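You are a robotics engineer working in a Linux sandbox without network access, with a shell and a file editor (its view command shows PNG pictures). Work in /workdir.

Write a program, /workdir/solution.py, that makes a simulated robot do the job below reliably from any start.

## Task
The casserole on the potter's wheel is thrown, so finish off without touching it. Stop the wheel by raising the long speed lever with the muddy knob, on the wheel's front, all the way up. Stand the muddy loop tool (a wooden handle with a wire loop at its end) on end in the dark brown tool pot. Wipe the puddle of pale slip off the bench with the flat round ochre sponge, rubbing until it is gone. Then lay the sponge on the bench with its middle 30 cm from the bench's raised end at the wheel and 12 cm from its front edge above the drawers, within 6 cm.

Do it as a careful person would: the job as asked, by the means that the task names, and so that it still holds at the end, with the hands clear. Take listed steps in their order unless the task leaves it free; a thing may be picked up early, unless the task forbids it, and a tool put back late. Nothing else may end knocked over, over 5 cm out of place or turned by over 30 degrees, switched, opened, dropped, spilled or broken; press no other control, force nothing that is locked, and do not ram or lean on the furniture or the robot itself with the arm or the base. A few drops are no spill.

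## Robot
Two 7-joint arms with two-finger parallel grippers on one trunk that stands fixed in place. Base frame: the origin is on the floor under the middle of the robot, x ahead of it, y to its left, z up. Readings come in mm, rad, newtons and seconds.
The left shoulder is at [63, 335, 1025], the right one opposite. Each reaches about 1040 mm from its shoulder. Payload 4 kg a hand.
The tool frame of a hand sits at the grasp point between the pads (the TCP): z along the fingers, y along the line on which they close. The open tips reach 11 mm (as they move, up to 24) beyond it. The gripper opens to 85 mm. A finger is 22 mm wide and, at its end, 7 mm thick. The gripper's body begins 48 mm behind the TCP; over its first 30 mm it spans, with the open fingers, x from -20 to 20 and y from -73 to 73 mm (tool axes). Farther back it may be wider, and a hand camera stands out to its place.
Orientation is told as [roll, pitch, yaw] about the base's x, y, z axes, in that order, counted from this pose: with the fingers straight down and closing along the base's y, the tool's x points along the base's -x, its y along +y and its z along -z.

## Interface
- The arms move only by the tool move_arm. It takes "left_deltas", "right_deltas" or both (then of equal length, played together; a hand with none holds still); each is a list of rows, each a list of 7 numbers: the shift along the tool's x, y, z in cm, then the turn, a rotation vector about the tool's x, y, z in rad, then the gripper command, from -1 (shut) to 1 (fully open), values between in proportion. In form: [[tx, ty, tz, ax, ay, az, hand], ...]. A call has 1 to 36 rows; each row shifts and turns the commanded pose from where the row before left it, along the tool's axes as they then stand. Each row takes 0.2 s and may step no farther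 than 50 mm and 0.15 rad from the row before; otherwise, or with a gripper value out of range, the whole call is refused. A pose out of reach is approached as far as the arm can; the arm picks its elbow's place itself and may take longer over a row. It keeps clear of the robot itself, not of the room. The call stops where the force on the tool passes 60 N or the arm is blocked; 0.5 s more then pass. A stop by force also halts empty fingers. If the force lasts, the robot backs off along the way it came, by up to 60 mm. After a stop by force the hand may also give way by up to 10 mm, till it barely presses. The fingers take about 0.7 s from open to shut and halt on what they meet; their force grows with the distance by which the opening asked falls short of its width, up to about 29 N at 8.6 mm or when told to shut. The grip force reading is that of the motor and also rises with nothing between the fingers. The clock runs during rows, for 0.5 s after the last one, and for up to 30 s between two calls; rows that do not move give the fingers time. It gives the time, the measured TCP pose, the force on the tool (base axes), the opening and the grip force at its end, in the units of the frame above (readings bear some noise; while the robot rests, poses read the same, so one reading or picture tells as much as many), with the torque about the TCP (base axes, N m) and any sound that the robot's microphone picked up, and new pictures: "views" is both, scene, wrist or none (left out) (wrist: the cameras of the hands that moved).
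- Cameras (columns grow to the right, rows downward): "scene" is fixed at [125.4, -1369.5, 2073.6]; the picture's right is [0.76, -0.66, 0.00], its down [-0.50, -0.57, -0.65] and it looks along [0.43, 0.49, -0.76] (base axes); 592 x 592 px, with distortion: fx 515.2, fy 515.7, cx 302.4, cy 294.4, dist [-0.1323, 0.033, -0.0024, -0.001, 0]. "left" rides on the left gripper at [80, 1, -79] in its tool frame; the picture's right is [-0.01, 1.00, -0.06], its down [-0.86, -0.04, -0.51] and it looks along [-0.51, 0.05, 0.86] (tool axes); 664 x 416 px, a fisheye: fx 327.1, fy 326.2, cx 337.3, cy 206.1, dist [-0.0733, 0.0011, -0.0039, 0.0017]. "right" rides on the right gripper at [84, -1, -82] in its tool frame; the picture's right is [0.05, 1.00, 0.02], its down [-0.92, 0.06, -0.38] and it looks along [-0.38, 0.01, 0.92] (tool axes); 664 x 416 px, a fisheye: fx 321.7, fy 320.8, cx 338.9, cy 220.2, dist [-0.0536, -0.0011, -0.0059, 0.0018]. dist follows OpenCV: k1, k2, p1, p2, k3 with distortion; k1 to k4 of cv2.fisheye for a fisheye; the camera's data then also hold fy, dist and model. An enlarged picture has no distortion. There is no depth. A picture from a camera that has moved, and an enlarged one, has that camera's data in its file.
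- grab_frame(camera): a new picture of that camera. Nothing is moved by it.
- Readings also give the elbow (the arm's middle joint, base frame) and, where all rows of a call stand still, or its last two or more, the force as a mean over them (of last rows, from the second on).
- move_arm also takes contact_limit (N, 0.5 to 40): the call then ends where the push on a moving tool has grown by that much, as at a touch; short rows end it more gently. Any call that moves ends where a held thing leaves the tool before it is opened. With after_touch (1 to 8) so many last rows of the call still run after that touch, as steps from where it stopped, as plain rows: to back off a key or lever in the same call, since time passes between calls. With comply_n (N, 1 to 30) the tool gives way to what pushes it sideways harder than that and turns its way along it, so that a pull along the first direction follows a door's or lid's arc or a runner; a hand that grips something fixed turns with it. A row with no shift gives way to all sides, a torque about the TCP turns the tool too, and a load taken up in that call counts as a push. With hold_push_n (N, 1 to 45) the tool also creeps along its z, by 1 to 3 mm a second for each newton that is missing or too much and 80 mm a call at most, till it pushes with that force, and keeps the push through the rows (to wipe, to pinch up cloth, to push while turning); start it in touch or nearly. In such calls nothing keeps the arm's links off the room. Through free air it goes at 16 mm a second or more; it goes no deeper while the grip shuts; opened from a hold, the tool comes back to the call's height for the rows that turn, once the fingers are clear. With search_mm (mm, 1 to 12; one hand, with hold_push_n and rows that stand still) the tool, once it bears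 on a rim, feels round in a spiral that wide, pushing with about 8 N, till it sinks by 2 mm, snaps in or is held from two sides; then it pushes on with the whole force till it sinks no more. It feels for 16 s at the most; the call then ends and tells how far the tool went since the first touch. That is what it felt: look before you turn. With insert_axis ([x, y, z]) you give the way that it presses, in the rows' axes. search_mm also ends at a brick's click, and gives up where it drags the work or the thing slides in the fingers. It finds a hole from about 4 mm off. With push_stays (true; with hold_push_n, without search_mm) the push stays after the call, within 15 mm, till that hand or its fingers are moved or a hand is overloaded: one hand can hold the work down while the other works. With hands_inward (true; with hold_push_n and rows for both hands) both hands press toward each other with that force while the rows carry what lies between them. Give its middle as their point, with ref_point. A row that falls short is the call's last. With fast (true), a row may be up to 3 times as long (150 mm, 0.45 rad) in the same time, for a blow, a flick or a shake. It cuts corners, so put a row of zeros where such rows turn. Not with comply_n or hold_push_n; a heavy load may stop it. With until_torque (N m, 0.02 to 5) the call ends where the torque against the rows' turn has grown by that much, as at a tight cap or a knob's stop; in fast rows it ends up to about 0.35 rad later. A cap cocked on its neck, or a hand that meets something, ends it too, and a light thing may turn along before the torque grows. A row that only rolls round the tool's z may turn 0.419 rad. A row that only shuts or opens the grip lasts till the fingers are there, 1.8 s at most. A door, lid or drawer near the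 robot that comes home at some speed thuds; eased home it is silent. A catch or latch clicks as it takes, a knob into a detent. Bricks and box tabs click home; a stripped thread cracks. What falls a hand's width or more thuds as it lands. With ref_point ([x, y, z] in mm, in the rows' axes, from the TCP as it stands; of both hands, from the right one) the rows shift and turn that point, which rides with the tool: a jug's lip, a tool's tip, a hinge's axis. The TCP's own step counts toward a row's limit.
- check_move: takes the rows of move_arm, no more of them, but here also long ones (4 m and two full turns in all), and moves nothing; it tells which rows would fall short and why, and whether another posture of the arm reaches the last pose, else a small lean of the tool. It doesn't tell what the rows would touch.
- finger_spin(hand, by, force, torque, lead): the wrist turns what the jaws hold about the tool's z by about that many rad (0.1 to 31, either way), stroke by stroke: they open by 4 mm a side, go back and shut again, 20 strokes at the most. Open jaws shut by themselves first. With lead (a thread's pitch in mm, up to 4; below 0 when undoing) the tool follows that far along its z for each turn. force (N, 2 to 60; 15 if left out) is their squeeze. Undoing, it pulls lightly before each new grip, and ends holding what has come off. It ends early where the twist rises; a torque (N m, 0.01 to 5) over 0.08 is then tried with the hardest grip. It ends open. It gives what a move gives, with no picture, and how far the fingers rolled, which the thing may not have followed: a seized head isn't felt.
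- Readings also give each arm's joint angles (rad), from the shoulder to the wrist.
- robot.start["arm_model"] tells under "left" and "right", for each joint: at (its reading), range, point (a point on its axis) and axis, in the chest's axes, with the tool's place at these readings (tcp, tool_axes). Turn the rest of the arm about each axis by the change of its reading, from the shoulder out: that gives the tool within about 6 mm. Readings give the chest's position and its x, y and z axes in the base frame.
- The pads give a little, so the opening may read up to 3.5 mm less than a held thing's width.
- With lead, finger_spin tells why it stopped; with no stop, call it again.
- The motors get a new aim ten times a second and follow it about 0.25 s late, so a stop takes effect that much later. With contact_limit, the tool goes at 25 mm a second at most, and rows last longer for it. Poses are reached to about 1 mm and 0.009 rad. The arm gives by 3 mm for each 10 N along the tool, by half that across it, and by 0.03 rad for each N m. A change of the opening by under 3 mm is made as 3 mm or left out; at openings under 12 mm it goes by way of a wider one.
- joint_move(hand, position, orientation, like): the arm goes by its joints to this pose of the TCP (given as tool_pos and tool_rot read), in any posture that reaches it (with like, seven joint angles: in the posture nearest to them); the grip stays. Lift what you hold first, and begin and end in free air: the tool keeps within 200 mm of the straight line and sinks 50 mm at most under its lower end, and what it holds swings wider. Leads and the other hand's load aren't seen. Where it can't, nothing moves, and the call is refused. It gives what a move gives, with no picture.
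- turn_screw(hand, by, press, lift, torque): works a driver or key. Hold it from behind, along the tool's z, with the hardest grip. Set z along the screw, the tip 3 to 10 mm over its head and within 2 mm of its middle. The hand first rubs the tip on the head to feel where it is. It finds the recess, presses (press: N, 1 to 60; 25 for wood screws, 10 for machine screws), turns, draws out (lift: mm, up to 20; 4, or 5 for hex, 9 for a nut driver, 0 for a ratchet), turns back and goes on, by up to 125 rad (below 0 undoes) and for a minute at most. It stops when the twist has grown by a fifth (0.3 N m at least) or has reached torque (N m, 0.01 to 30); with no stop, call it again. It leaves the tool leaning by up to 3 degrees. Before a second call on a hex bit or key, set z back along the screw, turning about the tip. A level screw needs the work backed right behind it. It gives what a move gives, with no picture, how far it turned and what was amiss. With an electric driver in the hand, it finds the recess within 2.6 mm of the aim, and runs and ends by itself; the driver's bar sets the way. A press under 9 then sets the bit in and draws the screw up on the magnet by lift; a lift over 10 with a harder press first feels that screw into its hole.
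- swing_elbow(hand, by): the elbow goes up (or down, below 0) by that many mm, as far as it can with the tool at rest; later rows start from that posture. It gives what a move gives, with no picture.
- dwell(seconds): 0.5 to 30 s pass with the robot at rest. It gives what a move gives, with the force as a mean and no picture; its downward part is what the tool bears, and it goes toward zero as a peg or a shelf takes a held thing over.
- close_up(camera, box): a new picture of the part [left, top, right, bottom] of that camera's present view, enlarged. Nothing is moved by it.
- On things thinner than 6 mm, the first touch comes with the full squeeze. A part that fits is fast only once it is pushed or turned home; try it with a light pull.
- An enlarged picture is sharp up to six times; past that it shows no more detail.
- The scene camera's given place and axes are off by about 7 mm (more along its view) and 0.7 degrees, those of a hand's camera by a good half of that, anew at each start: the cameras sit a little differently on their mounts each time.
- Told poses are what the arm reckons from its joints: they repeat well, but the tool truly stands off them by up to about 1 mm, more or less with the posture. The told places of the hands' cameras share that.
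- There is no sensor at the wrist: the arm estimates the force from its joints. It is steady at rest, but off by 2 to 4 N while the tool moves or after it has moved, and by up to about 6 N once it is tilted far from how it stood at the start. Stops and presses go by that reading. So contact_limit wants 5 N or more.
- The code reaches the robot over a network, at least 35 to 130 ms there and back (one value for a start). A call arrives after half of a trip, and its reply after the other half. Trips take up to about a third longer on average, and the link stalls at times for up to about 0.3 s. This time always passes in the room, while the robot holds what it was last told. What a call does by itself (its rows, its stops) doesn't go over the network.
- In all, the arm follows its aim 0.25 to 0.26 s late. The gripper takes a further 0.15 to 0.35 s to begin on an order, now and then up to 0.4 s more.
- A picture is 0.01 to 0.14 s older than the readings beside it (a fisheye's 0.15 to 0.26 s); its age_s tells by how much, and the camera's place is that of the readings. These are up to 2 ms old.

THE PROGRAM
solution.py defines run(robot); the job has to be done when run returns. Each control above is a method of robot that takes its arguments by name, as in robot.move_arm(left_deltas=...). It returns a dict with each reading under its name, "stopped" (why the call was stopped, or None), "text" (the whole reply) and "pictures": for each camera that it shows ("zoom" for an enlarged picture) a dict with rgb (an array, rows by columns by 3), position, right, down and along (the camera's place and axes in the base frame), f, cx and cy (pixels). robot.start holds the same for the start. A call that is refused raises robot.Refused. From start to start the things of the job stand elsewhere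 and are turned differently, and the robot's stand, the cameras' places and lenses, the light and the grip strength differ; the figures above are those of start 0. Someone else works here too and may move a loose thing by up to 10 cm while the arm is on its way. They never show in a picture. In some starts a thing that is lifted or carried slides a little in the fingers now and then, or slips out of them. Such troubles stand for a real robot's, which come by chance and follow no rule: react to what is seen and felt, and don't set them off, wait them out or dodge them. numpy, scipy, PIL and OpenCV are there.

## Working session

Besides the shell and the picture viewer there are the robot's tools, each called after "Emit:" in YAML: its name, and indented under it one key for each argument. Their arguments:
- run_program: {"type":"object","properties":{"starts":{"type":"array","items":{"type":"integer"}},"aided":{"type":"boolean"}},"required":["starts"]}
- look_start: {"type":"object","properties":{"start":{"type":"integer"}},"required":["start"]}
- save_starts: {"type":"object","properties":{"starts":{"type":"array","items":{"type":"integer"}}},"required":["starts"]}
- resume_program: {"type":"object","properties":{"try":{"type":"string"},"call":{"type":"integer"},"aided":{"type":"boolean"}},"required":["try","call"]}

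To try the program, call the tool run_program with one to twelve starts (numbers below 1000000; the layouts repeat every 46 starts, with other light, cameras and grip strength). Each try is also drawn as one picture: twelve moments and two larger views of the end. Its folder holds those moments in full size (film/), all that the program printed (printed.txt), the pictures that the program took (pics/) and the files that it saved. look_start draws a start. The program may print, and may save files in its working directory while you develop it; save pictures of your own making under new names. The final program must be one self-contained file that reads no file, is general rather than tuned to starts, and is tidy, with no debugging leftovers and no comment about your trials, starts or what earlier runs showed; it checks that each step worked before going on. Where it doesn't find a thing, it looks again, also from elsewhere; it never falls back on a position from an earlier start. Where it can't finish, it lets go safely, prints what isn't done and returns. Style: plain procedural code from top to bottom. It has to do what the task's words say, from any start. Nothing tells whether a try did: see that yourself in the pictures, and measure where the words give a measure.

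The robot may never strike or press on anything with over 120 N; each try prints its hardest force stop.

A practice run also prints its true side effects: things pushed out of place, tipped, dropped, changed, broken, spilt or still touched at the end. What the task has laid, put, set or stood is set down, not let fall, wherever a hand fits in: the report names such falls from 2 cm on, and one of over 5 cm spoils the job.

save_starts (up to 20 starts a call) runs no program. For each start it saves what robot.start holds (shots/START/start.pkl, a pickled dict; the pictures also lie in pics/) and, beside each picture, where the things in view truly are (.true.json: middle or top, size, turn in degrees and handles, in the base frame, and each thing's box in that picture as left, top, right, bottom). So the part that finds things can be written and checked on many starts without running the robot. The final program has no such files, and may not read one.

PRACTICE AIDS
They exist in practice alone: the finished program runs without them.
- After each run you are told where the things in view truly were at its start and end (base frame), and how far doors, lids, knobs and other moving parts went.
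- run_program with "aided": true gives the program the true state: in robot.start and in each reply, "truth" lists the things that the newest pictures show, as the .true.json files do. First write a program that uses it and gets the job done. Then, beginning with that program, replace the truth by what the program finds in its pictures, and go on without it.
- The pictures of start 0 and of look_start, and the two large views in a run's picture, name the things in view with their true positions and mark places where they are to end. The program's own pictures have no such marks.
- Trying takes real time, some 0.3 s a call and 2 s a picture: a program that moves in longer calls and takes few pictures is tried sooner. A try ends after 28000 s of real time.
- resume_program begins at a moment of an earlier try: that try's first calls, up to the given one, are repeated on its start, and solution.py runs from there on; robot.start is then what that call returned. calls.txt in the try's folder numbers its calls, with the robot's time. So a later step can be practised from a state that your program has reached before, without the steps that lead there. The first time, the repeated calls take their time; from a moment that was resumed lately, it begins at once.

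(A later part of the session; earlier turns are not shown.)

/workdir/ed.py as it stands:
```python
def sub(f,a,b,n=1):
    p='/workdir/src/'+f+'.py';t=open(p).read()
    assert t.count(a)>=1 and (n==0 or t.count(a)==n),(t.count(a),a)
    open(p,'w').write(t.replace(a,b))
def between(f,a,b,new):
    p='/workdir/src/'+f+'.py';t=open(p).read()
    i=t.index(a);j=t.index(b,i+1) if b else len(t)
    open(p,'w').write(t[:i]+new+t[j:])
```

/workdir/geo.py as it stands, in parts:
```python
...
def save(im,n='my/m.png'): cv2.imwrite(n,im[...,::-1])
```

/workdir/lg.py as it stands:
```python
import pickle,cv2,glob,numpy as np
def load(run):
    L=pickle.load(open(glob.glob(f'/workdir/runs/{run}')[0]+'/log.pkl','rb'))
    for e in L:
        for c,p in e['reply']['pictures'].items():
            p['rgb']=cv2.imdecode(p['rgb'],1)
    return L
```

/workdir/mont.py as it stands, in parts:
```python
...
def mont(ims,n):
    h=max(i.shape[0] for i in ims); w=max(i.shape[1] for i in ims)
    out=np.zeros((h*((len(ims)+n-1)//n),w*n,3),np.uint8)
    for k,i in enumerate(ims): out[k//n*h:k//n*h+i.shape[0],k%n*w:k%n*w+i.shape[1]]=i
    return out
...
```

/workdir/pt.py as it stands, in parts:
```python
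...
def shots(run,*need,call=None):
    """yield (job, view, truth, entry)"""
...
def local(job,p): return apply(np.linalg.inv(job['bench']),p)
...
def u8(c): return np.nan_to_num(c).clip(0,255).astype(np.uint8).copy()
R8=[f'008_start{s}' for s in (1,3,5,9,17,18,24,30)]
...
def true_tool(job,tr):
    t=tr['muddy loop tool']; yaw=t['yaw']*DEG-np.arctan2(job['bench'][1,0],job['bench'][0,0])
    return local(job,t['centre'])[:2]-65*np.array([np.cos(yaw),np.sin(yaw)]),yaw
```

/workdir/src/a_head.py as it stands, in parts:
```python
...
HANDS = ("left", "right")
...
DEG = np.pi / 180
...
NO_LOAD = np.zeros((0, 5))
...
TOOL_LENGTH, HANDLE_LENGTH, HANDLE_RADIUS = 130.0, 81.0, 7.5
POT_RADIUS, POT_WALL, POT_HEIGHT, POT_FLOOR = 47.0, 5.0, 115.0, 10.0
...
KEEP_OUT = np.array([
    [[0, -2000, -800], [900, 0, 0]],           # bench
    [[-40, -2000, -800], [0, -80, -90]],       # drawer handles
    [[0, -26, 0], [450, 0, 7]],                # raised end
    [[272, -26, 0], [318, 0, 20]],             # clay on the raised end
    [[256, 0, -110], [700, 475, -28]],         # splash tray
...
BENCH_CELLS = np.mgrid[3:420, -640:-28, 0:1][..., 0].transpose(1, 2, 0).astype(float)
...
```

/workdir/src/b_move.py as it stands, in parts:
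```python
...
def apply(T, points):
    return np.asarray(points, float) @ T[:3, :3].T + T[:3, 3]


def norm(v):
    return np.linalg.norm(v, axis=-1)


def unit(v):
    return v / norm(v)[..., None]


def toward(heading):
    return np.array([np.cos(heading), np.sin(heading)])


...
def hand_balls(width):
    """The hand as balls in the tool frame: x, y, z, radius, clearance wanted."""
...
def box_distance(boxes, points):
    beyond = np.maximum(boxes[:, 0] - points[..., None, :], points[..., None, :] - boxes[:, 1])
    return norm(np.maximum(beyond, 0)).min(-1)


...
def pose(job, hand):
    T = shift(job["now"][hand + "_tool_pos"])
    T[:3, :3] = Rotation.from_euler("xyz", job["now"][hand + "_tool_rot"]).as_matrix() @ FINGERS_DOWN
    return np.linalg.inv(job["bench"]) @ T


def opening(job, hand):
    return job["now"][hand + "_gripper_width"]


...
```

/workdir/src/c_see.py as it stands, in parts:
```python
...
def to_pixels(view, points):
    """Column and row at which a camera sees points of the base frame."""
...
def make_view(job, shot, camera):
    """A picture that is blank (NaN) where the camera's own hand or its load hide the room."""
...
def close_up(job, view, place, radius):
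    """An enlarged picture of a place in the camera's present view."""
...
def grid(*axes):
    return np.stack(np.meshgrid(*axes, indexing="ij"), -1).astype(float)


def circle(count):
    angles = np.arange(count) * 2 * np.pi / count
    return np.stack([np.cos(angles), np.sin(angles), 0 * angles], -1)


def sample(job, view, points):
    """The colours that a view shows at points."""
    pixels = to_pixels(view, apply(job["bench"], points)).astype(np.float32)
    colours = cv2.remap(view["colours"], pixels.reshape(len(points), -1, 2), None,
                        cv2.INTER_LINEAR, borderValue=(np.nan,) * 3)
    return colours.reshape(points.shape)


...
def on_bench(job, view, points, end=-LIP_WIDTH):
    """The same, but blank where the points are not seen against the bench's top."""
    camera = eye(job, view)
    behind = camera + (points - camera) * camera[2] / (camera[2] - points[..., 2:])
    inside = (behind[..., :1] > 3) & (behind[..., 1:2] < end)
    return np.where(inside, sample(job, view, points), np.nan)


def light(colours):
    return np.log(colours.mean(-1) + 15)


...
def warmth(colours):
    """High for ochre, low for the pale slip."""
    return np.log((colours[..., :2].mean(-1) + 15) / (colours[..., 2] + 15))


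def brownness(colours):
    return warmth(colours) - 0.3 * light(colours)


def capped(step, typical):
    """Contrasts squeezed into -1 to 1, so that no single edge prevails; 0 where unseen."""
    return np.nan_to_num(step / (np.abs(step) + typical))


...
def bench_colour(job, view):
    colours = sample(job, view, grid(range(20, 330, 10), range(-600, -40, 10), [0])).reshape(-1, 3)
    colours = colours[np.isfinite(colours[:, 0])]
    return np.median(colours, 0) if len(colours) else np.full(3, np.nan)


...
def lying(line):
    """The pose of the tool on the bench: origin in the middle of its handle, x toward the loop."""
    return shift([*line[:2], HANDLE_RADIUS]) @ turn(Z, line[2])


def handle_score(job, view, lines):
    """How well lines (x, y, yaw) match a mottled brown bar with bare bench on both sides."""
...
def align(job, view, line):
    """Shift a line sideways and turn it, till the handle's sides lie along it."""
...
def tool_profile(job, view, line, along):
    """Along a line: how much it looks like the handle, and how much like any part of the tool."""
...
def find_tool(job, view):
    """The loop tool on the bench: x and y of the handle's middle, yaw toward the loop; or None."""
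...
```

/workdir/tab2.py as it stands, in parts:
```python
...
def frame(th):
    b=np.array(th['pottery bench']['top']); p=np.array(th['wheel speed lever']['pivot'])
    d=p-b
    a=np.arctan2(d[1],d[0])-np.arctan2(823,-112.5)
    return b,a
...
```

View /workdir/my/a.png

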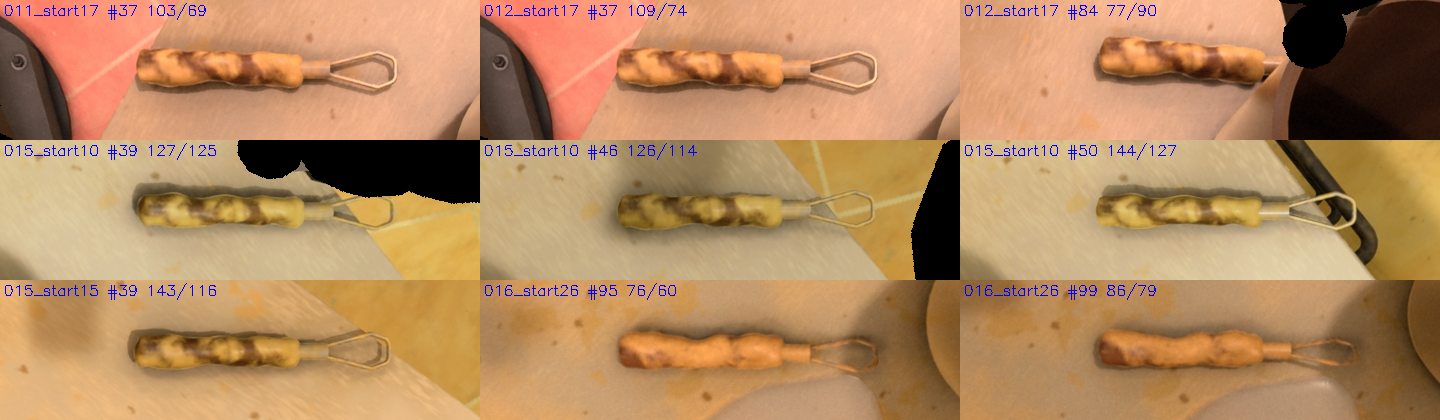

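```bash
cd /workdir && cat > mk_tool.py <<'E'
from pt import *
D=[]
for run in [r[5:] for r in sorted(glob.glob('runs/01[1256789]*')+glob.glob('runs/02*')) if os.path.exists(r+'/log.pkl')]+R8:
    try: S=list(shots(run))
    except Exception as ex: print(run,ex); continue
    for i,(job,view,tr,e) in enumerate(S):
        if not tr or view['camera']=='scene' or len(job['load']): continue
        st=e['stack']
        if e['call']=='close_up' and ('find_tool' in st or (run in R8 and 'stand_tool' in st)): kind='zoom'
        elif e['call']=='grab_frame' and 'look_at' in st and ('stand_tool' in st or 'feel_bench' in st): kind='wide'
        elif 'pick_tool' in st: kind='near'
        else: continue
        z=local(job,tr['muddy loop tool']['centre'])[2]
        butt,yaw=true_tool(job,tr); line=np.array([*(butt+40.5*toward(yaw)),yaw]) if -5<z<20 else None
        job['pot']=local(job,tr['brown tool pot']['centre'])[:2]; job['pot_filled']=z>20; job['attempt']=0
        job['now']={k:v for k,v in job['now'].items() if k not in('pictures','truth','text')}
        shot=dict(view['shot']); shot['rgb']=cv2.imencode('.png',shot['rgb'])[1]
        D.append(dict(name=f"{run[1:3]}/{run[9:]}#{e['n']}",kind=kind,job=job,shot=shot,camera=view['camera'],line=line))
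pickle.dump(D,open('my/tools.pkl','wb')); print(len(D),[sum(d['kind']==k for d in D) for k in('zoom','wide','near')])
E
python mk_tool.py; cat > td.py <<'E'
from pt import *
def data(kind):
    for d in pickle.load(open('/workdir/my/tools.pkl','rb')):
        if d['kind']==kind:
            shot=dict(d['shot'],rgb=cv2.imdecode(d['shot']['rgb'],1))
            yield d['name'],d['job'],make_view(d['job'],shot,d['camera']),d['line']
def strip(job,view,line,text=''):
    c=u8(sample(job,view,apply(lying(line),grid(np.arange(-30,30,.66),np.arange(-100,120,.66),[0])[:,:,0][...,[1,0,2]])))
    cv2.putText(c,text,(3,12),0,.45,(0,0,255)); return c
E
python - <<'E'
from td import *
import pt
cand={}
def cu(job,view,p,r): cand['p']=p; return view
pt.close_up=cu
ims=[]; tr=[]
al=pt.align
def spy(job,view,line): cand['l']=line; return al(job,view,line)
pt.align=spy
for name,job,view,line in data('wide'):
    cand.clear(); job['dbg']='0'; f=find_tool(job,view)
    ok=line is not None and 'p' in cand and norm(cand['p'][:2]-line[:2])<25
    if ok: tr.append(int(job['dbg'].split()[0]))
    elif 'p' in cand and int(job['dbg'].split()[1].split('/')[0])>25: ims.append(strip(job,view,cand['l'],name+' '+job['dbg']+(' T' if line is not None else '')))
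    if not ok and line is not None:
        vis=np.isfinite(on_bench(job,view,apply(lying(line),grid(range(-40,41,5),[-12,0,12],[0])[:,:,0]))).mean()
        print('miss',name,'vis %.1f'%vis,job['dbg'],end=' | ')
print(sorted(tr)[:20],len(tr),len(ims))
save(mont(ims[:32],4),'my/a.png')
E
```

```text
514 [105, 301, 108]
miss 12/17#67 vis 0.9 27 49/47 | miss 12/17#73 vis 0.4 0 | miss 12/17#87 vis 0.7 0 | miss 12/18#43 vis 0.4 0 | miss 12/18#61 vis 0.5 32 85/43 | miss 15/1#34 vis 1.0 30 94/64 | miss 15/10#42 vis 0.0 0 | miss 16/21#38 vis 0.7 39 97/52 | miss 16/26#90 vis 1.0 34 57/50 | miss 16/26#98 vis 1.0 34 81/67 | miss 16/31#38 vis 0.3 0 | miss 08/18#44 vis 1.0 35 62/37 | [33, 34, 36, 37, 38, 38, 38, 40, 40, 40, 41, 42, 42, 43, 43, 43, 43, 43, 43, 44] 152 39
```

View /workdir/my/a.png

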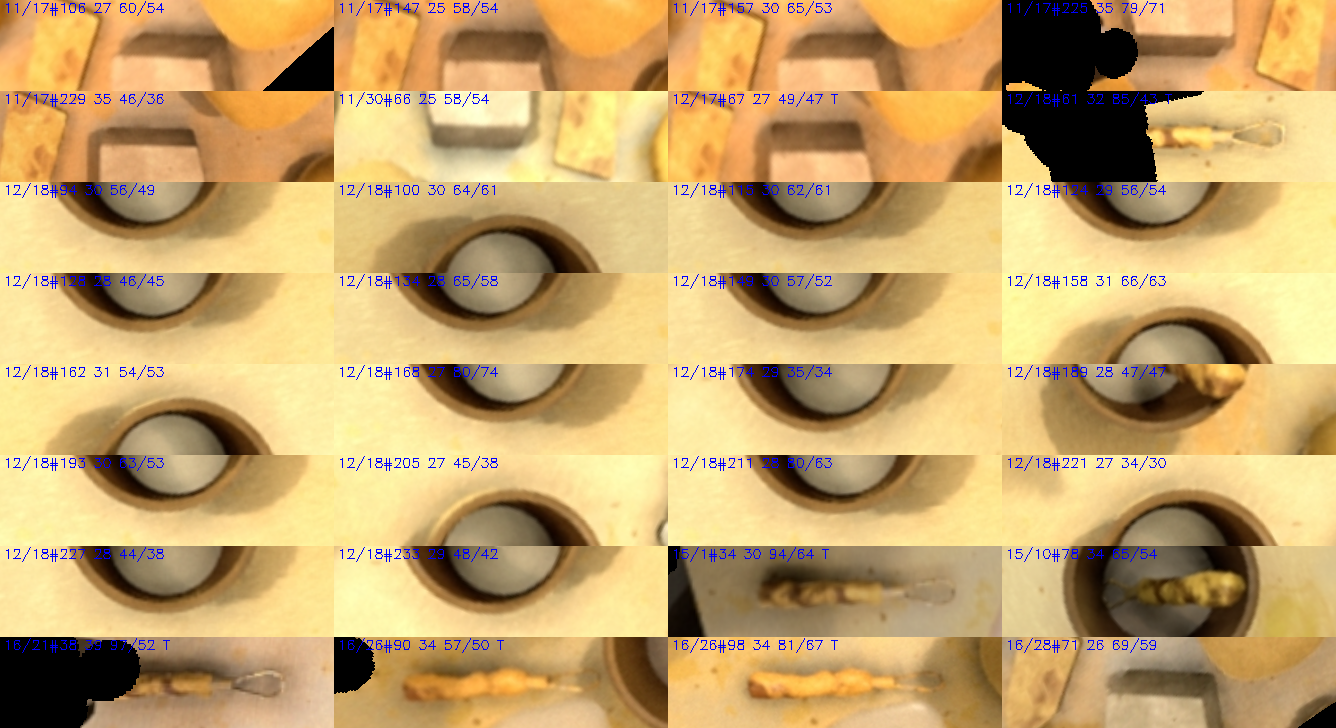

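```bash
cd /workdir && python - <<'E'
from ed import *
between('c_see','def make_view','def picture','''def blank(view, points):
    """Mark as unseen (NaN) what lies behind a body with these corners in the base frame."""
    outline = to_pixels(view, points)
    outline = outline[outline[..., 0] != -1000].clip(-9999, 9999).astype(np.int32)
    if len(outline):
        cv2.fillConvexPoly(view["colours"], cv2.convexHull(outline), (np.nan,) * 3)


def make_view(job, shot, camera):
    """A picture that is blank where the camera's own hand or its load hide the room."""
    view = dict(shot, shot=shot, camera=camera, colours=shot["rgb"].astype(np.float32))
    if camera in HANDS:
        T = job["bench"] @ pose(job, camera)
        view["position"] = shot["position"] + T[:3, :3] @ job["camera_error"][camera]
        load = job["load"] if camera == job["busy"] else NO_LOAD
        balls = np.vstack([hand_balls(opening(job, camera)), load])
        for ball in balls[balls[:, 2] > -80]:
            blank(view, apply(T, ball[:3]) + (ball[3] + 2) * unit(grid(*[[-3, -1, 1, 3]] * 3)))
    return view


def without_pot(job, view):
    view = dict(view, colours=view["colours"].copy())
    if job["pot"] is not None:
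        foot = [*job["pot"], 0] + (POT_RADIUS + 1) * circle(24)
        blank(view, apply(job["bench"], [foot, foot + POT_HEIGHT * Z]))
    return view


''')
E
cat > t9.py <<'E'
from td import *
import pt
D=[]
for name,job,view,line in data('zoom'):
    if line is None: continue
    view=without_pot(job,view); line=align(job,view,line)
    st=on_bench(job,view,apply(lying(line),grid(np.arange(-100,101),range(-26,27),[0])[:,:,0]))
    D.append((name,st))
pickle.dump(D,open('my/strips.pkl','wb'))
E
python t9.py; cat > t10.py <<'E'
from pt import *
D=pickle.load(open('my/strips.pkl','rb'))
def old(strip):
    halves = np.array([strip[:, 26:], strip[:, 26::-1]])
    edges = np.abs(np.diff(light(halves), 2, axis=2)) + 0.001
    return np.log(edges[..., :11].mean(2).min(0) / np.fmin(*edges[..., 14:].mean(2)))-0.6
def mk(sa,sc,eps,bias):
  def new(strip):
    s=np.log(cv2.GaussianBlur(strip,(3,2*int(2*sa)+1),sigmaX=sc,sigmaY=sa)+15)
    halves = np.array([s[:, 26:], s[:, 26::-1]])
    edges = norm(np.diff(halves, 2, axis=2)) + eps
    return np.log(edges[..., :11].mean(2).min(0) / np.fmin(*edges[..., 14:].mean(2)))-bias
  return new
for nm,f in [('old',old)]+[(a,mk(*a)) for a in ((1.5,.8,.002,.6),(2.5,.8,.002,.6),(2.5,.8,.005,.5),(2.5,.8,.01,.3),(1.5,.8,.005,.5),(1.5,.8,.01,.3))]:
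    R=[]
    for name,st in D:
        l=capped(f(st),.3); R.append((l[144:190].sum()-l[11:57].sum(),l[144:190].sum(),l[11:57].sum(),l[62:139].sum(),name))
    R.sort(); A=np.array([r[:4] for r in R])
    print(nm,'med',np.median(A,0),'minhandle %.0f maxbutt %.0f'%(A[:,3].min(),A[:,2].max()),' '.join('%s:%.0f/%.0f'%(r[4],r[1],r[2]) for r in R[:7]))
T=[]
for name,strip in D:
    halves = np.array([strip[:, 26:], strip[:, 26::-1]])
    thick = (brownness(halves[:, :, 2:7]).mean(2) - brownness(halves[:, :, 12:15]).mean(2)).min(0)
    T.append((round(float(np.nanmedian(thick[62:139])),2),round(float(np.nanmedian(thick[143:153])),2),name))
print(sorted(T)[:8],sorted(T,key=lambda t:-t[1])[:5])
E
python t10.py 2>&1 | grep -v Warn
```

```text
  T.append((round(float(np.nanmedian(thick[62:139])),2),round(float(np.nanmedian(thick[143:153])),2),name))
old med [ 52.9  32.4 -24.5  52.9] minhandle 31 maxbutt 0 15/10#39:4/-22 08/17#18:26/0 12/17#84:0/-27 12/17#120:0/-27 16/26#45:27/0 15/10#46:6/-22 16/26#41:29/0
(1.5, 0.8, 0.002, 0.6) med [ 57.8  35.3 -23.5  64.2] minhandle 54 maxbutt 1 15/10#46:6/-20 12/17#120:0/-25 12/17#84:0/-26 16/31#47:29/0 15/10#39:5/-24 15/10#50:9/-23 16/31#43:32/0
(2.5, 0.8, 0.002, 0.6) med [ 55.9  34.9 -23.   64.4] minhandle 52 maxbutt 1 12/17#120:0/-25 16/31#47:26/0 12/17#84:0/-27 15/10#46:4/-23 16/31#25:28/0 15/10#39:3/-25 16/31#43:30/0
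(2.5, 0.8, 0.005, 0.5) med [ 54.3  33.4 -23.5  63. ] minhandle 51 maxbutt 0 12/17#120:0/-24 16/31#47:25/0 12/17#84:0/-26 16/31#25:27/0 15/10#46:4/-24 16/31#43:29/0 15/10#39:3/-26
(2.5, 0.8, 0.01, 0.3) med [ 48.8  32.9 -17.5  61.8] minhandle 50 maxbutt 0 12/17#120:0/-19 12/17#84:0/-20 15/10#46:4/-18 15/10#39:3/-20 15/10#50:7/-19 16/31#47:26/0 16/31#25:27/0
(1.5, 0.8, 0.005, 0.5) med [ 56.4  34.1 -23.6  63. ] minhandle 53 maxbutt 0 12/17#120:0/-25 12/17#84:0/-26 15/10#46:6/-21 16/31#47:27/0 15/10#39:5/-25 16/31#43:30/0 16/31#25:31/0
(1.5, 0.8, 0.01, 0.3) med [ 50.1  33.7 -17.5  62.1] minhandle 52 maxbutt 0 12/17#120:0/-19 12/17#84:0/-20 15/10#46:5/-16 15/10#39:5/-19 15/10#50:8/-18 16/31#47:28/0 16/31#43:31/0
[(0.2, 0.11, '11/17#37'), (0.2, 0.11, '12/17#37'), (0.22, 0.07, '08/17#18'), (0.22, 0.1, '11/17#73'), (0.24, 0.22, '16/26#95'), (0.25, nan, '12/17#84'), (0.26, 0.11, '16/31#47'), (0.27, 0.02, '12/17#91')] [(0.58, 0.23, '12/0#39'), (0.57, 0.23, '15/22#43'), (0.59, 0.22, '12/0#43'), (0.46, 0.19, '11/30#39'), (0.55, 0.19, '15/10#50')]
```

```bash
cd /workdir && cp src/c_see.py my/c_see_016.py && python - <<'E'
from ed import *
between('c_see','def tool_profile','def pot_holds_tool','''def tool_profile(job, view, line, along):
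    """Along a line, from -1 to 1: whether the handle is there, and whether any part of the tool."""
    strip = on_bench(job, view, apply(lying(line), grid(along, range(-26, 27), [0])[:, :, 0]))
    strip = cv2.GaussianBlur(strip, (3, 7), sigmaX=0.8, sigmaY=1.5)
    halves = np.array([strip[:, 26:], strip[:, 26::-1]])
    thick = (brownness(halves[:, :, 2:7]).mean(2) - brownness(halves[:, :, 12:15]).mean(2)).min(0)
    typical = np.sort(np.nan_to_num(thick))[-30].clip(0.2, 0.45)
    edges = norm(np.diff(np.log(halves + 15), 2, axis=2)) + 0.005
    lined = np.log(edges[..., :11].mean(2).min(0) / np.fmin(*edges[..., 14:].mean(2)))
    return capped(thick / typical - 0.45, 0.2), capped(lined - 0.5, 0.3)


def tool_ends(job, view, line):
    """Slide the tool along a line to where it fits: (line of its handle, whether that is sure)."""
    along, tool = np.arange(-140, 141), np.arange(TOOL_LENGTH)
    thick, lined = tool_profile(job, view, line, along)
    middle = 90 + np.argmax(ndimage.uniform_filter1d(thick, int(HANDLE_LENGTH))[90:-90])
    loop = lined[middle + 45:middle + 90].sum() - lined[middle - 90:middle - 45].sum()
    handle = (thick + lined)[middle - 38:middle + 39].mean() / 2
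    if loop < 0:
        line, thick, lined = line + np.pi * Z, thick[::-1], lined[::-1]
    fit = np.correlate(thick, np.where(tool < HANDLE_LENGTH, 1, -0.7)) + np.correlate(lined, tool >= 0)
    line = line + (along[np.argmax(fit)] + HANDLE_LENGTH / 2) * lying(line)[:3, 0]
    job["dbg"] = "%d %d" % (100 * handle, abs(loop))  #dbg
    return line, handle > 0.45 and abs(loop) > 12


def find_tool(job, view):
    """The loop tool on the bench: x and y of the handle's middle, yaw toward the loop; or None."""
    view, cells = without_pot(job, view), BENCH_CELLS[::3, ::3] + HANDLE_RADIUS * Z
    brown = brownness(on_bench(job, view, cells)) - brownness(bench_colour(job, view))
    brown = ndimage.uniform_filter(np.nan_to_num(brown), 3)
    narrow = brown - 1.5 * np.abs(ndimage.grey_opening(brown, 9))
    narrow[box_distance(KEEP_OUT[3:], cells) < 25] = -1
    places = cells.reshape(-1, 3)[np.argsort(-narrow, axis=None)[:1000]] * [1, 1, 0]
    lines = np.vstack([places + yaw * Z for yaw in np.arange(0, 180, 6) * DEG])
    scores = handle_score(job, view, lines)
    for _ in range(3):
        if scores.max() < 0.22:
            break
        line = lines[np.argmax(scores)]
        scores[norm(lines[:, :2] - line[:2]) < 50] = 0
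        near = without_pot(job, close_up(job, view, line * [1, 1, 0], 130))
        for _ in range(2):
            line, sure = tool_ends(job, near, align(job, near, line))
        if sure:
            return line
    return None


def tool_stays(job, view, line):
    """Whether the handle, as far as it can be seen, still lies on this line from end to end."""
    profile = tool_profile(job, view, align(job, view, line), np.arange(-72, 40))
    beyond, _, *handle = np.reshape(profile, (2, 7, -1)).mean(2).T
    job["dbg"] = (np.array([beyond, *handle]).T * 100).astype(int).tolist()  #dbg
    return np.mean(beyond) < 0.25 and np.min(handle) > -0.15


''')
E
cat > t5.py <<'E'
from td import *
import pt,warnings; warnings.simplefilter('ignore')
Zm={n:v for n,j,v,l in data('zoom')}
def er(f,line): d=apply(np.linalg.inv(lying(line)),[*f[:2],0]); return np.array([d[0],d[1],((f[2]-line[2])/DEG+180)%360-180])
E=[];S=[];F=[]
te=pt.tool_ends
for name,job,view,line in data('wide'):
    a,b=name.split('#'); z=Zm.get(f'{a}#{int(b)+1}'); first=[True]; got=[]
    def cu(job,view,p,r):
        ok=z is not None and np.isfinite(sample(job,z,p[None]+90*circle(8))).mean()>.7
        return z if ok else view
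    def spy(job,view,l):
        r=te(job,view,l); got.append((r[0],job['dbg'])); return r
    pt.close_up=cu; pt.tool_ends=spy; job['dbg']=''; f=find_tool(job,view)
    for l,dbg in got[1::2]:
        if line is None or norm(l[:2]-line[:2])>60: F.append((int(dbg.split()[0]),dbg.split()[1],name))
    if f is not None and line is not None:
        e=er(f,line)
        if z is not None: E.append(e); S.append([int(v) for v in job['dbg'].split()])
        if np.abs(e).max()>(4.5 if z is not None else 8): print('ERR',name,e,job['dbg'],'z' if z is not None else '',end=' | ')
    elif f is not None: print('FALSE',name,f,job['dbg'],end=' | ')
    elif line is not None: print('miss',name,'vis%.1f'%np.isfinite(on_bench(job,without_pot(job,view),apply(lying(line),grid(range(-40,41,5),[-14,0,14],[0])[:,:,0]))).mean(),job['dbg'],'z' if z is not None else '',end=' | ')
print('\n',len(E),np.mean(E,0),np.std(E,0),np.sort(S,0)[:8].T,sorted(F)[-6:])
pt.tool_ends=te
R=[];bad={}
for name,job,view,line in data('near'):
    if name.startswith('15/64'): continue
    ok=tool_stays(job,view,line); R.append(job['dbg'])
    if not ok: print('stays not',name,job['dbg'])
    for d in [(a,0) for a in (-60,-45,-30,-22,22,30,45,60)]+[(0,b) for b in (-20,-14,14,20)]:
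        bad[d]=bad.get(d,0)+int(tool_stays(job,view,line+lying(line)[:3,:2]@d))
R=np.array(R); print(len(R),'beyond',np.sort(R[:,:,0],0)[-5:].T,'handle',np.sort(R[:,:,1:].min(2),0)[:6].T,bad)
E
time python t5.py
```

```text
miss 11/17#36 vis0.9 67 2 z | miss 11/17#68 vis0.8 57 2  | miss 11/17#72 vis0.9 65 2 z | miss 12/17#32 vis0.9 58 6  | miss 12/17#67 vis0.8   | miss 12/17#73 vis0.4   | miss 12/17#83 vis1.0 38 12 z | miss 12/17#87 vis0.7   | miss 12/18#40 vis0.8 51 8  | miss 12/18#43 vis0.4 28 28  | miss 12/18#61 vis0.5 32 25  | ERR 15/1#34 [ 2.5 -3.2  8.9] 63 18  | miss 15/10#42 vis0.0   | miss 15/27#34 vis0.7 36 39  | miss 16/21#38 vis0.7 35 31  | ERR 16/26#22 [ 9.9 -1.2  1.2] 69 35 z | miss 16/26#36 vis1.0 64 8  | ERR 16/26#40 [ 8.9 -1.4  0.4] 71 25 z | miss 16/31#38 vis0.3   | miss 16/64#38 vis0.9 62 6  | 
 85 [ 0.6 -0.6  0.2] [2.  0.8 0.9] [[58 60 63 66 68 68 69 69]
 [18 24 25 26 29 30 31 31]] []
98 beyond [[ 0  0  0  0  0]
 [ 0  0  0 50 57]] handle [[-1 10 13 13 19 19]
 [-6 -4 -4  0  0  0]] {(-60, 0): 26, (-45, 0): 24, (-30, 0): 24, (-22, 0): 25, (22, 0): 9, (30, 0): 5, (45, 0): 4, (60, 0): 2, (0, -20): 35, (0, -14): 25, (0, 14): 21, (0, 20): 32}
real	2m10.798s
user	1m59.262s
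sys	0m13.649s
```

```bash
cd /workdir && python - <<'E'
from ed import *
between('c_see','def tool_profile','def find_tool','''def tool_profile(job, view, line, along):
    """Signs of the tool along a line, from -1 to 1: a brown bar, the handle's sides, any edges."""
    strip = on_bench(job, view, apply(lying(line), grid(along, range(-26, 27), [0])[:, :, 0]))
    strip = cv2.GaussianBlur(strip, (3, 7), sigmaX=0.8, sigmaY=1.5)
    halves = np.array([strip[:, 26:], strip[:, 26::-1]])
    brown = brownness(halves[:, :, 2:7]).mean(2) - brownness(halves[:, :, 12:15]).mean(2)
    edges = norm(np.diff(np.log(halves + 15), 2, axis=2)) + 0.005
    plain = np.fmin(*edges[..., 14:].mean(2))
    sides, lined = (np.log(edges[..., span].mean(2).min(0) / plain) for span in np.s_[6:9, :11])
    return np.array([capped(brown.min(0) - 0.17, 0.1), capped(sides - 0.9, 0.3),
                     capped(lined - 0.5, 0.3)])


def tool_ends(job, view, line):
    """Slide the tool, either way round, along a line to where it fits: (line, whether for sure)."""
    along, handle = np.arange(-85, 135), np.arange(TOOL_LENGTH) < HANDLE_LENGTH
    fits = []
    for turned in (line, line + np.pi * Z):
        signs = tool_profile(job, view, turned, along)
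        of_handle = np.correlate(signs.sum(0), handle)
        scores = of_handle + np.correlate(signs[2], ~handle)
        best = np.argmax(scores)
        fits.append((scores[best], of_handle[best],
                     turned + (along[best] + HANDLE_LENGTH / 2) * lying(turned)[:3, 0]))
    (reverse, _, _), (score, of_handle, line) = sorted(fits, key=lambda fit: fit[0])
    job["dbg"] = "%d %d" % (of_handle, score - reverse)  #dbg
    return line, of_handle > 100 and score > reverse + 15


''')
between('c_see','def tool_stays','def pot_holds_tool','''def tool_stays(job, view, line):
    """Whether the handle, as far as it can be seen, still lies on this line from end to end."""
    signs = tool_profile(job, view, align(job, view, line), np.arange(-72, 40))
    beyond, _, *handle = signs.reshape(3, 7, -1).mean((0, 2))
    job["dbg"] = (np.array([beyond, *handle]) * 100).astype(int)  #dbg
    return beyond < 0.25 and min(handle) > -0.15


''')
t=open('t5.py').read()
t=t.replace("np.sort(R[:,:,0],0)[-5:].T,'handle',np.sort(R[:,:,1:].min(2),0)[:6].T","np.sort(R[:,0])[-5:],'handle',np.sort(R[:,1:].min(1))[:6]").replace("+[(0,b) for b in (-20,-14,14,20)]","").replace("(-60,-45,-30,-22,22,30,45,60)","(-30,-20,20,30)")
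open('t5.py','w').write(t)
E
time python t5.py
```

```text
miss 11/17#22 vis0.9 64 9  | miss 11/17#32 vis0.9 73 19  | miss 11/17#36 vis0.9 121 5 z | miss 11/17#68 vis0.8 62 13  | miss 11/17#72 vis0.9 123 0 z | miss 12/17#22 vis0.9 56 22  | miss 12/17#32 vis0.9 81 23  | miss 12/17#67 vis0.8   | miss 12/17#73 vis0.4   | miss 12/17#83 vis1.0 114 13 z | miss 12/17#87 vis0.7   | miss 12/18#34 vis0.8 74 22  | miss 12/18#40 vis0.8 82 10  | miss 12/18#43 vis0.4 50 25  | miss 12/18#49 vis0.9 54 35  | miss 12/18#55 vis0.8 86 16  | miss 12/18#61 vis0.5 55 22  | miss 15/1#34 vis1.0 61 22  | miss 15/10#42 vis0.0   | miss 15/27#34 vis0.7 77 40  | miss 16/21#38 vis0.7 67 28  | miss 16/26#36 vis1.0 123 12  | miss 16/31#38 vis0.3   | miss 16/64#38 vis0.9 107 7  | miss 08/18#44 vis1.0 85 39  | 
 85 [-0.3 -0.6  0.2] [1.4 1.  0.8] [[119 122 140 140 147 150 153 155]
 [ 20  23  24  25  27  27  27  29]] []
98 beyond [ 0  0  0  0 14] handle [-3  2  6  6  8  9] {(-30, 0): 27, (-20, 0): 33, (20, 0): 59, (30, 0): 19}
real	2m4.005s
user	1m52.423s
sys	0m13.544s
```

```bash
cd /workdir && python - <<'E'
from td import *
import warnings; warnings.simplefilter('ignore')
ims=[];A=[]
for name,job,view,line in data('zoom'):
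    if line is None: continue
    view=without_pot(job,view); line=align(job,view,line); s=tool_profile(job,view,line,np.arange(-100,120)); A.append(s)
    if name in ('11/17#37','11/17#73','16/26#41','16/26#95','12/17#84','15/10#39','16/31#47'):
        im=np.vstack([strip(job,view,line,name),np.full((100,334,3),255,np.uint8)])
        for k,c in enumerate(((200,0,0),(0,160,0),(0,0,220))): cv2.polylines(im,[np.int32(np.c_[np.arange(220)/.66,141-48*s[k]])],False,c)
        ims.append(im)
im=np.full_like(ims[0],255)
for k,c in enumerate(((200,0,0),(0,160,0),(0,0,220))): cv2.polylines(im,[np.int32(np.c_[np.arange(220)/.66,95-90*np.mean(A,0)[k]])],False,c)
cv2.line(im,(0,95),(334,95),(0,0,0))
for s in (0,81,130): cv2.line(im,(int((s+59.5)/.66),0),(int((s+59.5)/.66),190),(99,99,99))
save(mont(ims+[im],4),'my/a.png')
E
```

```text
(no output)
```

View /workdir/my/a.png

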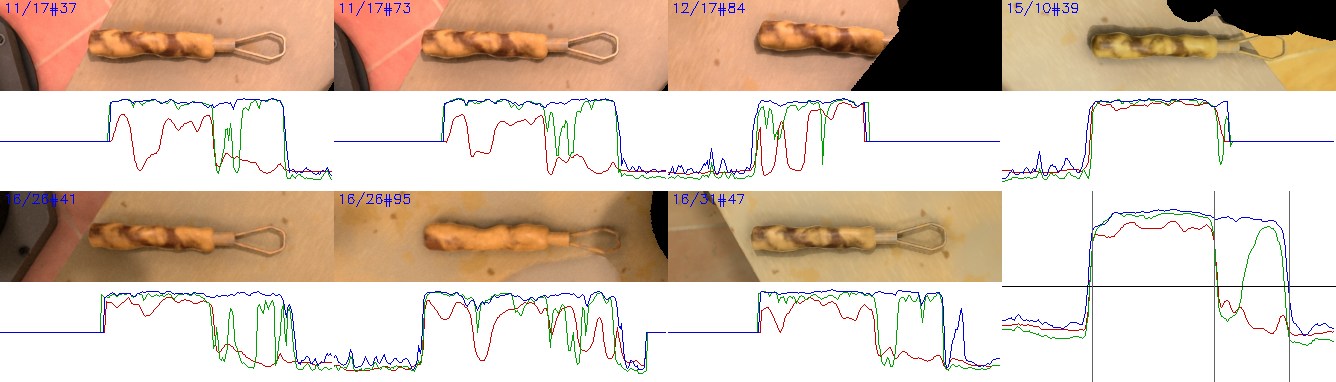

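```bash
cd /workdir && python - <<'E'
from ed import *
between('c_see','def tool_profile','def find_tool','''def tool_profile(job, view, line, along):
    """Signs of the tool along a line, from -1 to 1: a brown bar, edges as wide as it, any edges."""
    strip = on_bench(job, view, apply(lying(line), grid(along, range(-26, 27), [0])[:, :, 0]))
    strip = cv2.GaussianBlur(strip, (3, 7), sigmaX=0.8, sigmaY=1.5)
    halves = np.array([strip[:, 26:], strip[:, 26::-1]])
    inside, beside = halves[:, :, 1:7].mean(2), halves[:, :, 12:15].mean(2)
    brown = warmth(inside) - warmth(beside) + 0.3 * np.abs(light(inside) - light(beside))
    edges = norm(np.diff(np.log(halves + 15), 2, axis=2)) + 0.005
    plain = np.fmin(*edges[..., 14:].mean(2))
    wide, lined = (np.log(edges[..., span].mean(2).min(0) / plain) for span in np.s_[6:9, :11])
    return np.array([capped(brown.min(0) - 0.17, 0.1), capped(wide - 0.9, 0.3),
                     capped(lined - 0.5, 0.3)])


def tool_ends(job, view, line):
    """Slide the tool, either way round, along a line to where it fits: (line, whether for sure)."""
    along, tool = np.arange(-100, 150), np.arange(TOOL_LENGTH)
    handle, loop = tool < HANDLE_LENGTH, tool > TOOL_LENGTH - 25
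    fits = []
    for turned in (line, line + np.pi * Z):
        brown, wide, lined = tool_profile(job, view, turned, along)
        of_handle = np.correlate(1.5 * brown + wide + lined, handle)
        scores = of_handle + np.correlate(wide, loop) + np.correlate(lined, ~handle)
        best = np.argmax(scores)
        fits.append((scores[best], of_handle[best],
                     turned + (along[best] + HANDLE_LENGTH / 2) * lying(turned)[:3, 0]))
    (reverse, _, _), (score, of_handle, line) = sorted(fits, key=lambda fit: fit[0])
    job["dbg"] = "%d %d" % (of_handle, score - reverse)  #dbg
    return line, of_handle > 105 and score > reverse + 15


''')
E
time python t5.py
```

```text
miss 11/17#22 vis0.9 95 0  | miss 11/17#32 vis0.9 94 16  | miss 11/17#68 vis0.8 83 1  | miss 12/17#22 vis0.9 94 21  | miss 12/17#32 vis0.9 98 14  | miss 12/17#67 vis0.8   | miss 12/17#73 vis0.4   | miss 12/17#87 vis0.7   | miss 12/18#40 vis0.8 112 0  | miss 12/18#43 vis0.4 55 19  | miss 12/18#46 vis0.9 136 8  | miss 12/18#49 vis0.9 69 41  | miss 12/18#61 vis0.5 67 18  | miss 15/1#34 vis1.0 77 16  | miss 15/10#42 vis0.0   | miss 15/27#34 vis0.7 92 43  | miss 16/21#38 vis0.7 80 11  | miss 16/26#36 vis1.0 151 1  | miss 16/26#90 vis1.0 139 9  | ERR 16/31#24 [-7.  -0.3 -0.7] 157 45 z | miss 16/31#38 vis0.3   | ERR 16/31#46 [-6.6 -1.2  0.4] 167 46 z | miss 16/64#38 vis0.9 142 1  | miss 08/18#44 vis1.0 103 51  | 
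 88 [-0.8 -0.5  0.1] [1.5 1.  0.8] [[137 145 148 148 152 157 162 162]
 [ 25  37  42  42  44  44  45  45]] []
98 beyond [ 0  0  0  0 12] handle [ 2  3  8  9  9 10] {(-30, 0): 27, (-20, 0): 35, (20, 0): 58, (30, 0): 15}
real	2m6.974s
user	1m54.725s
sys	0m14.333s
```

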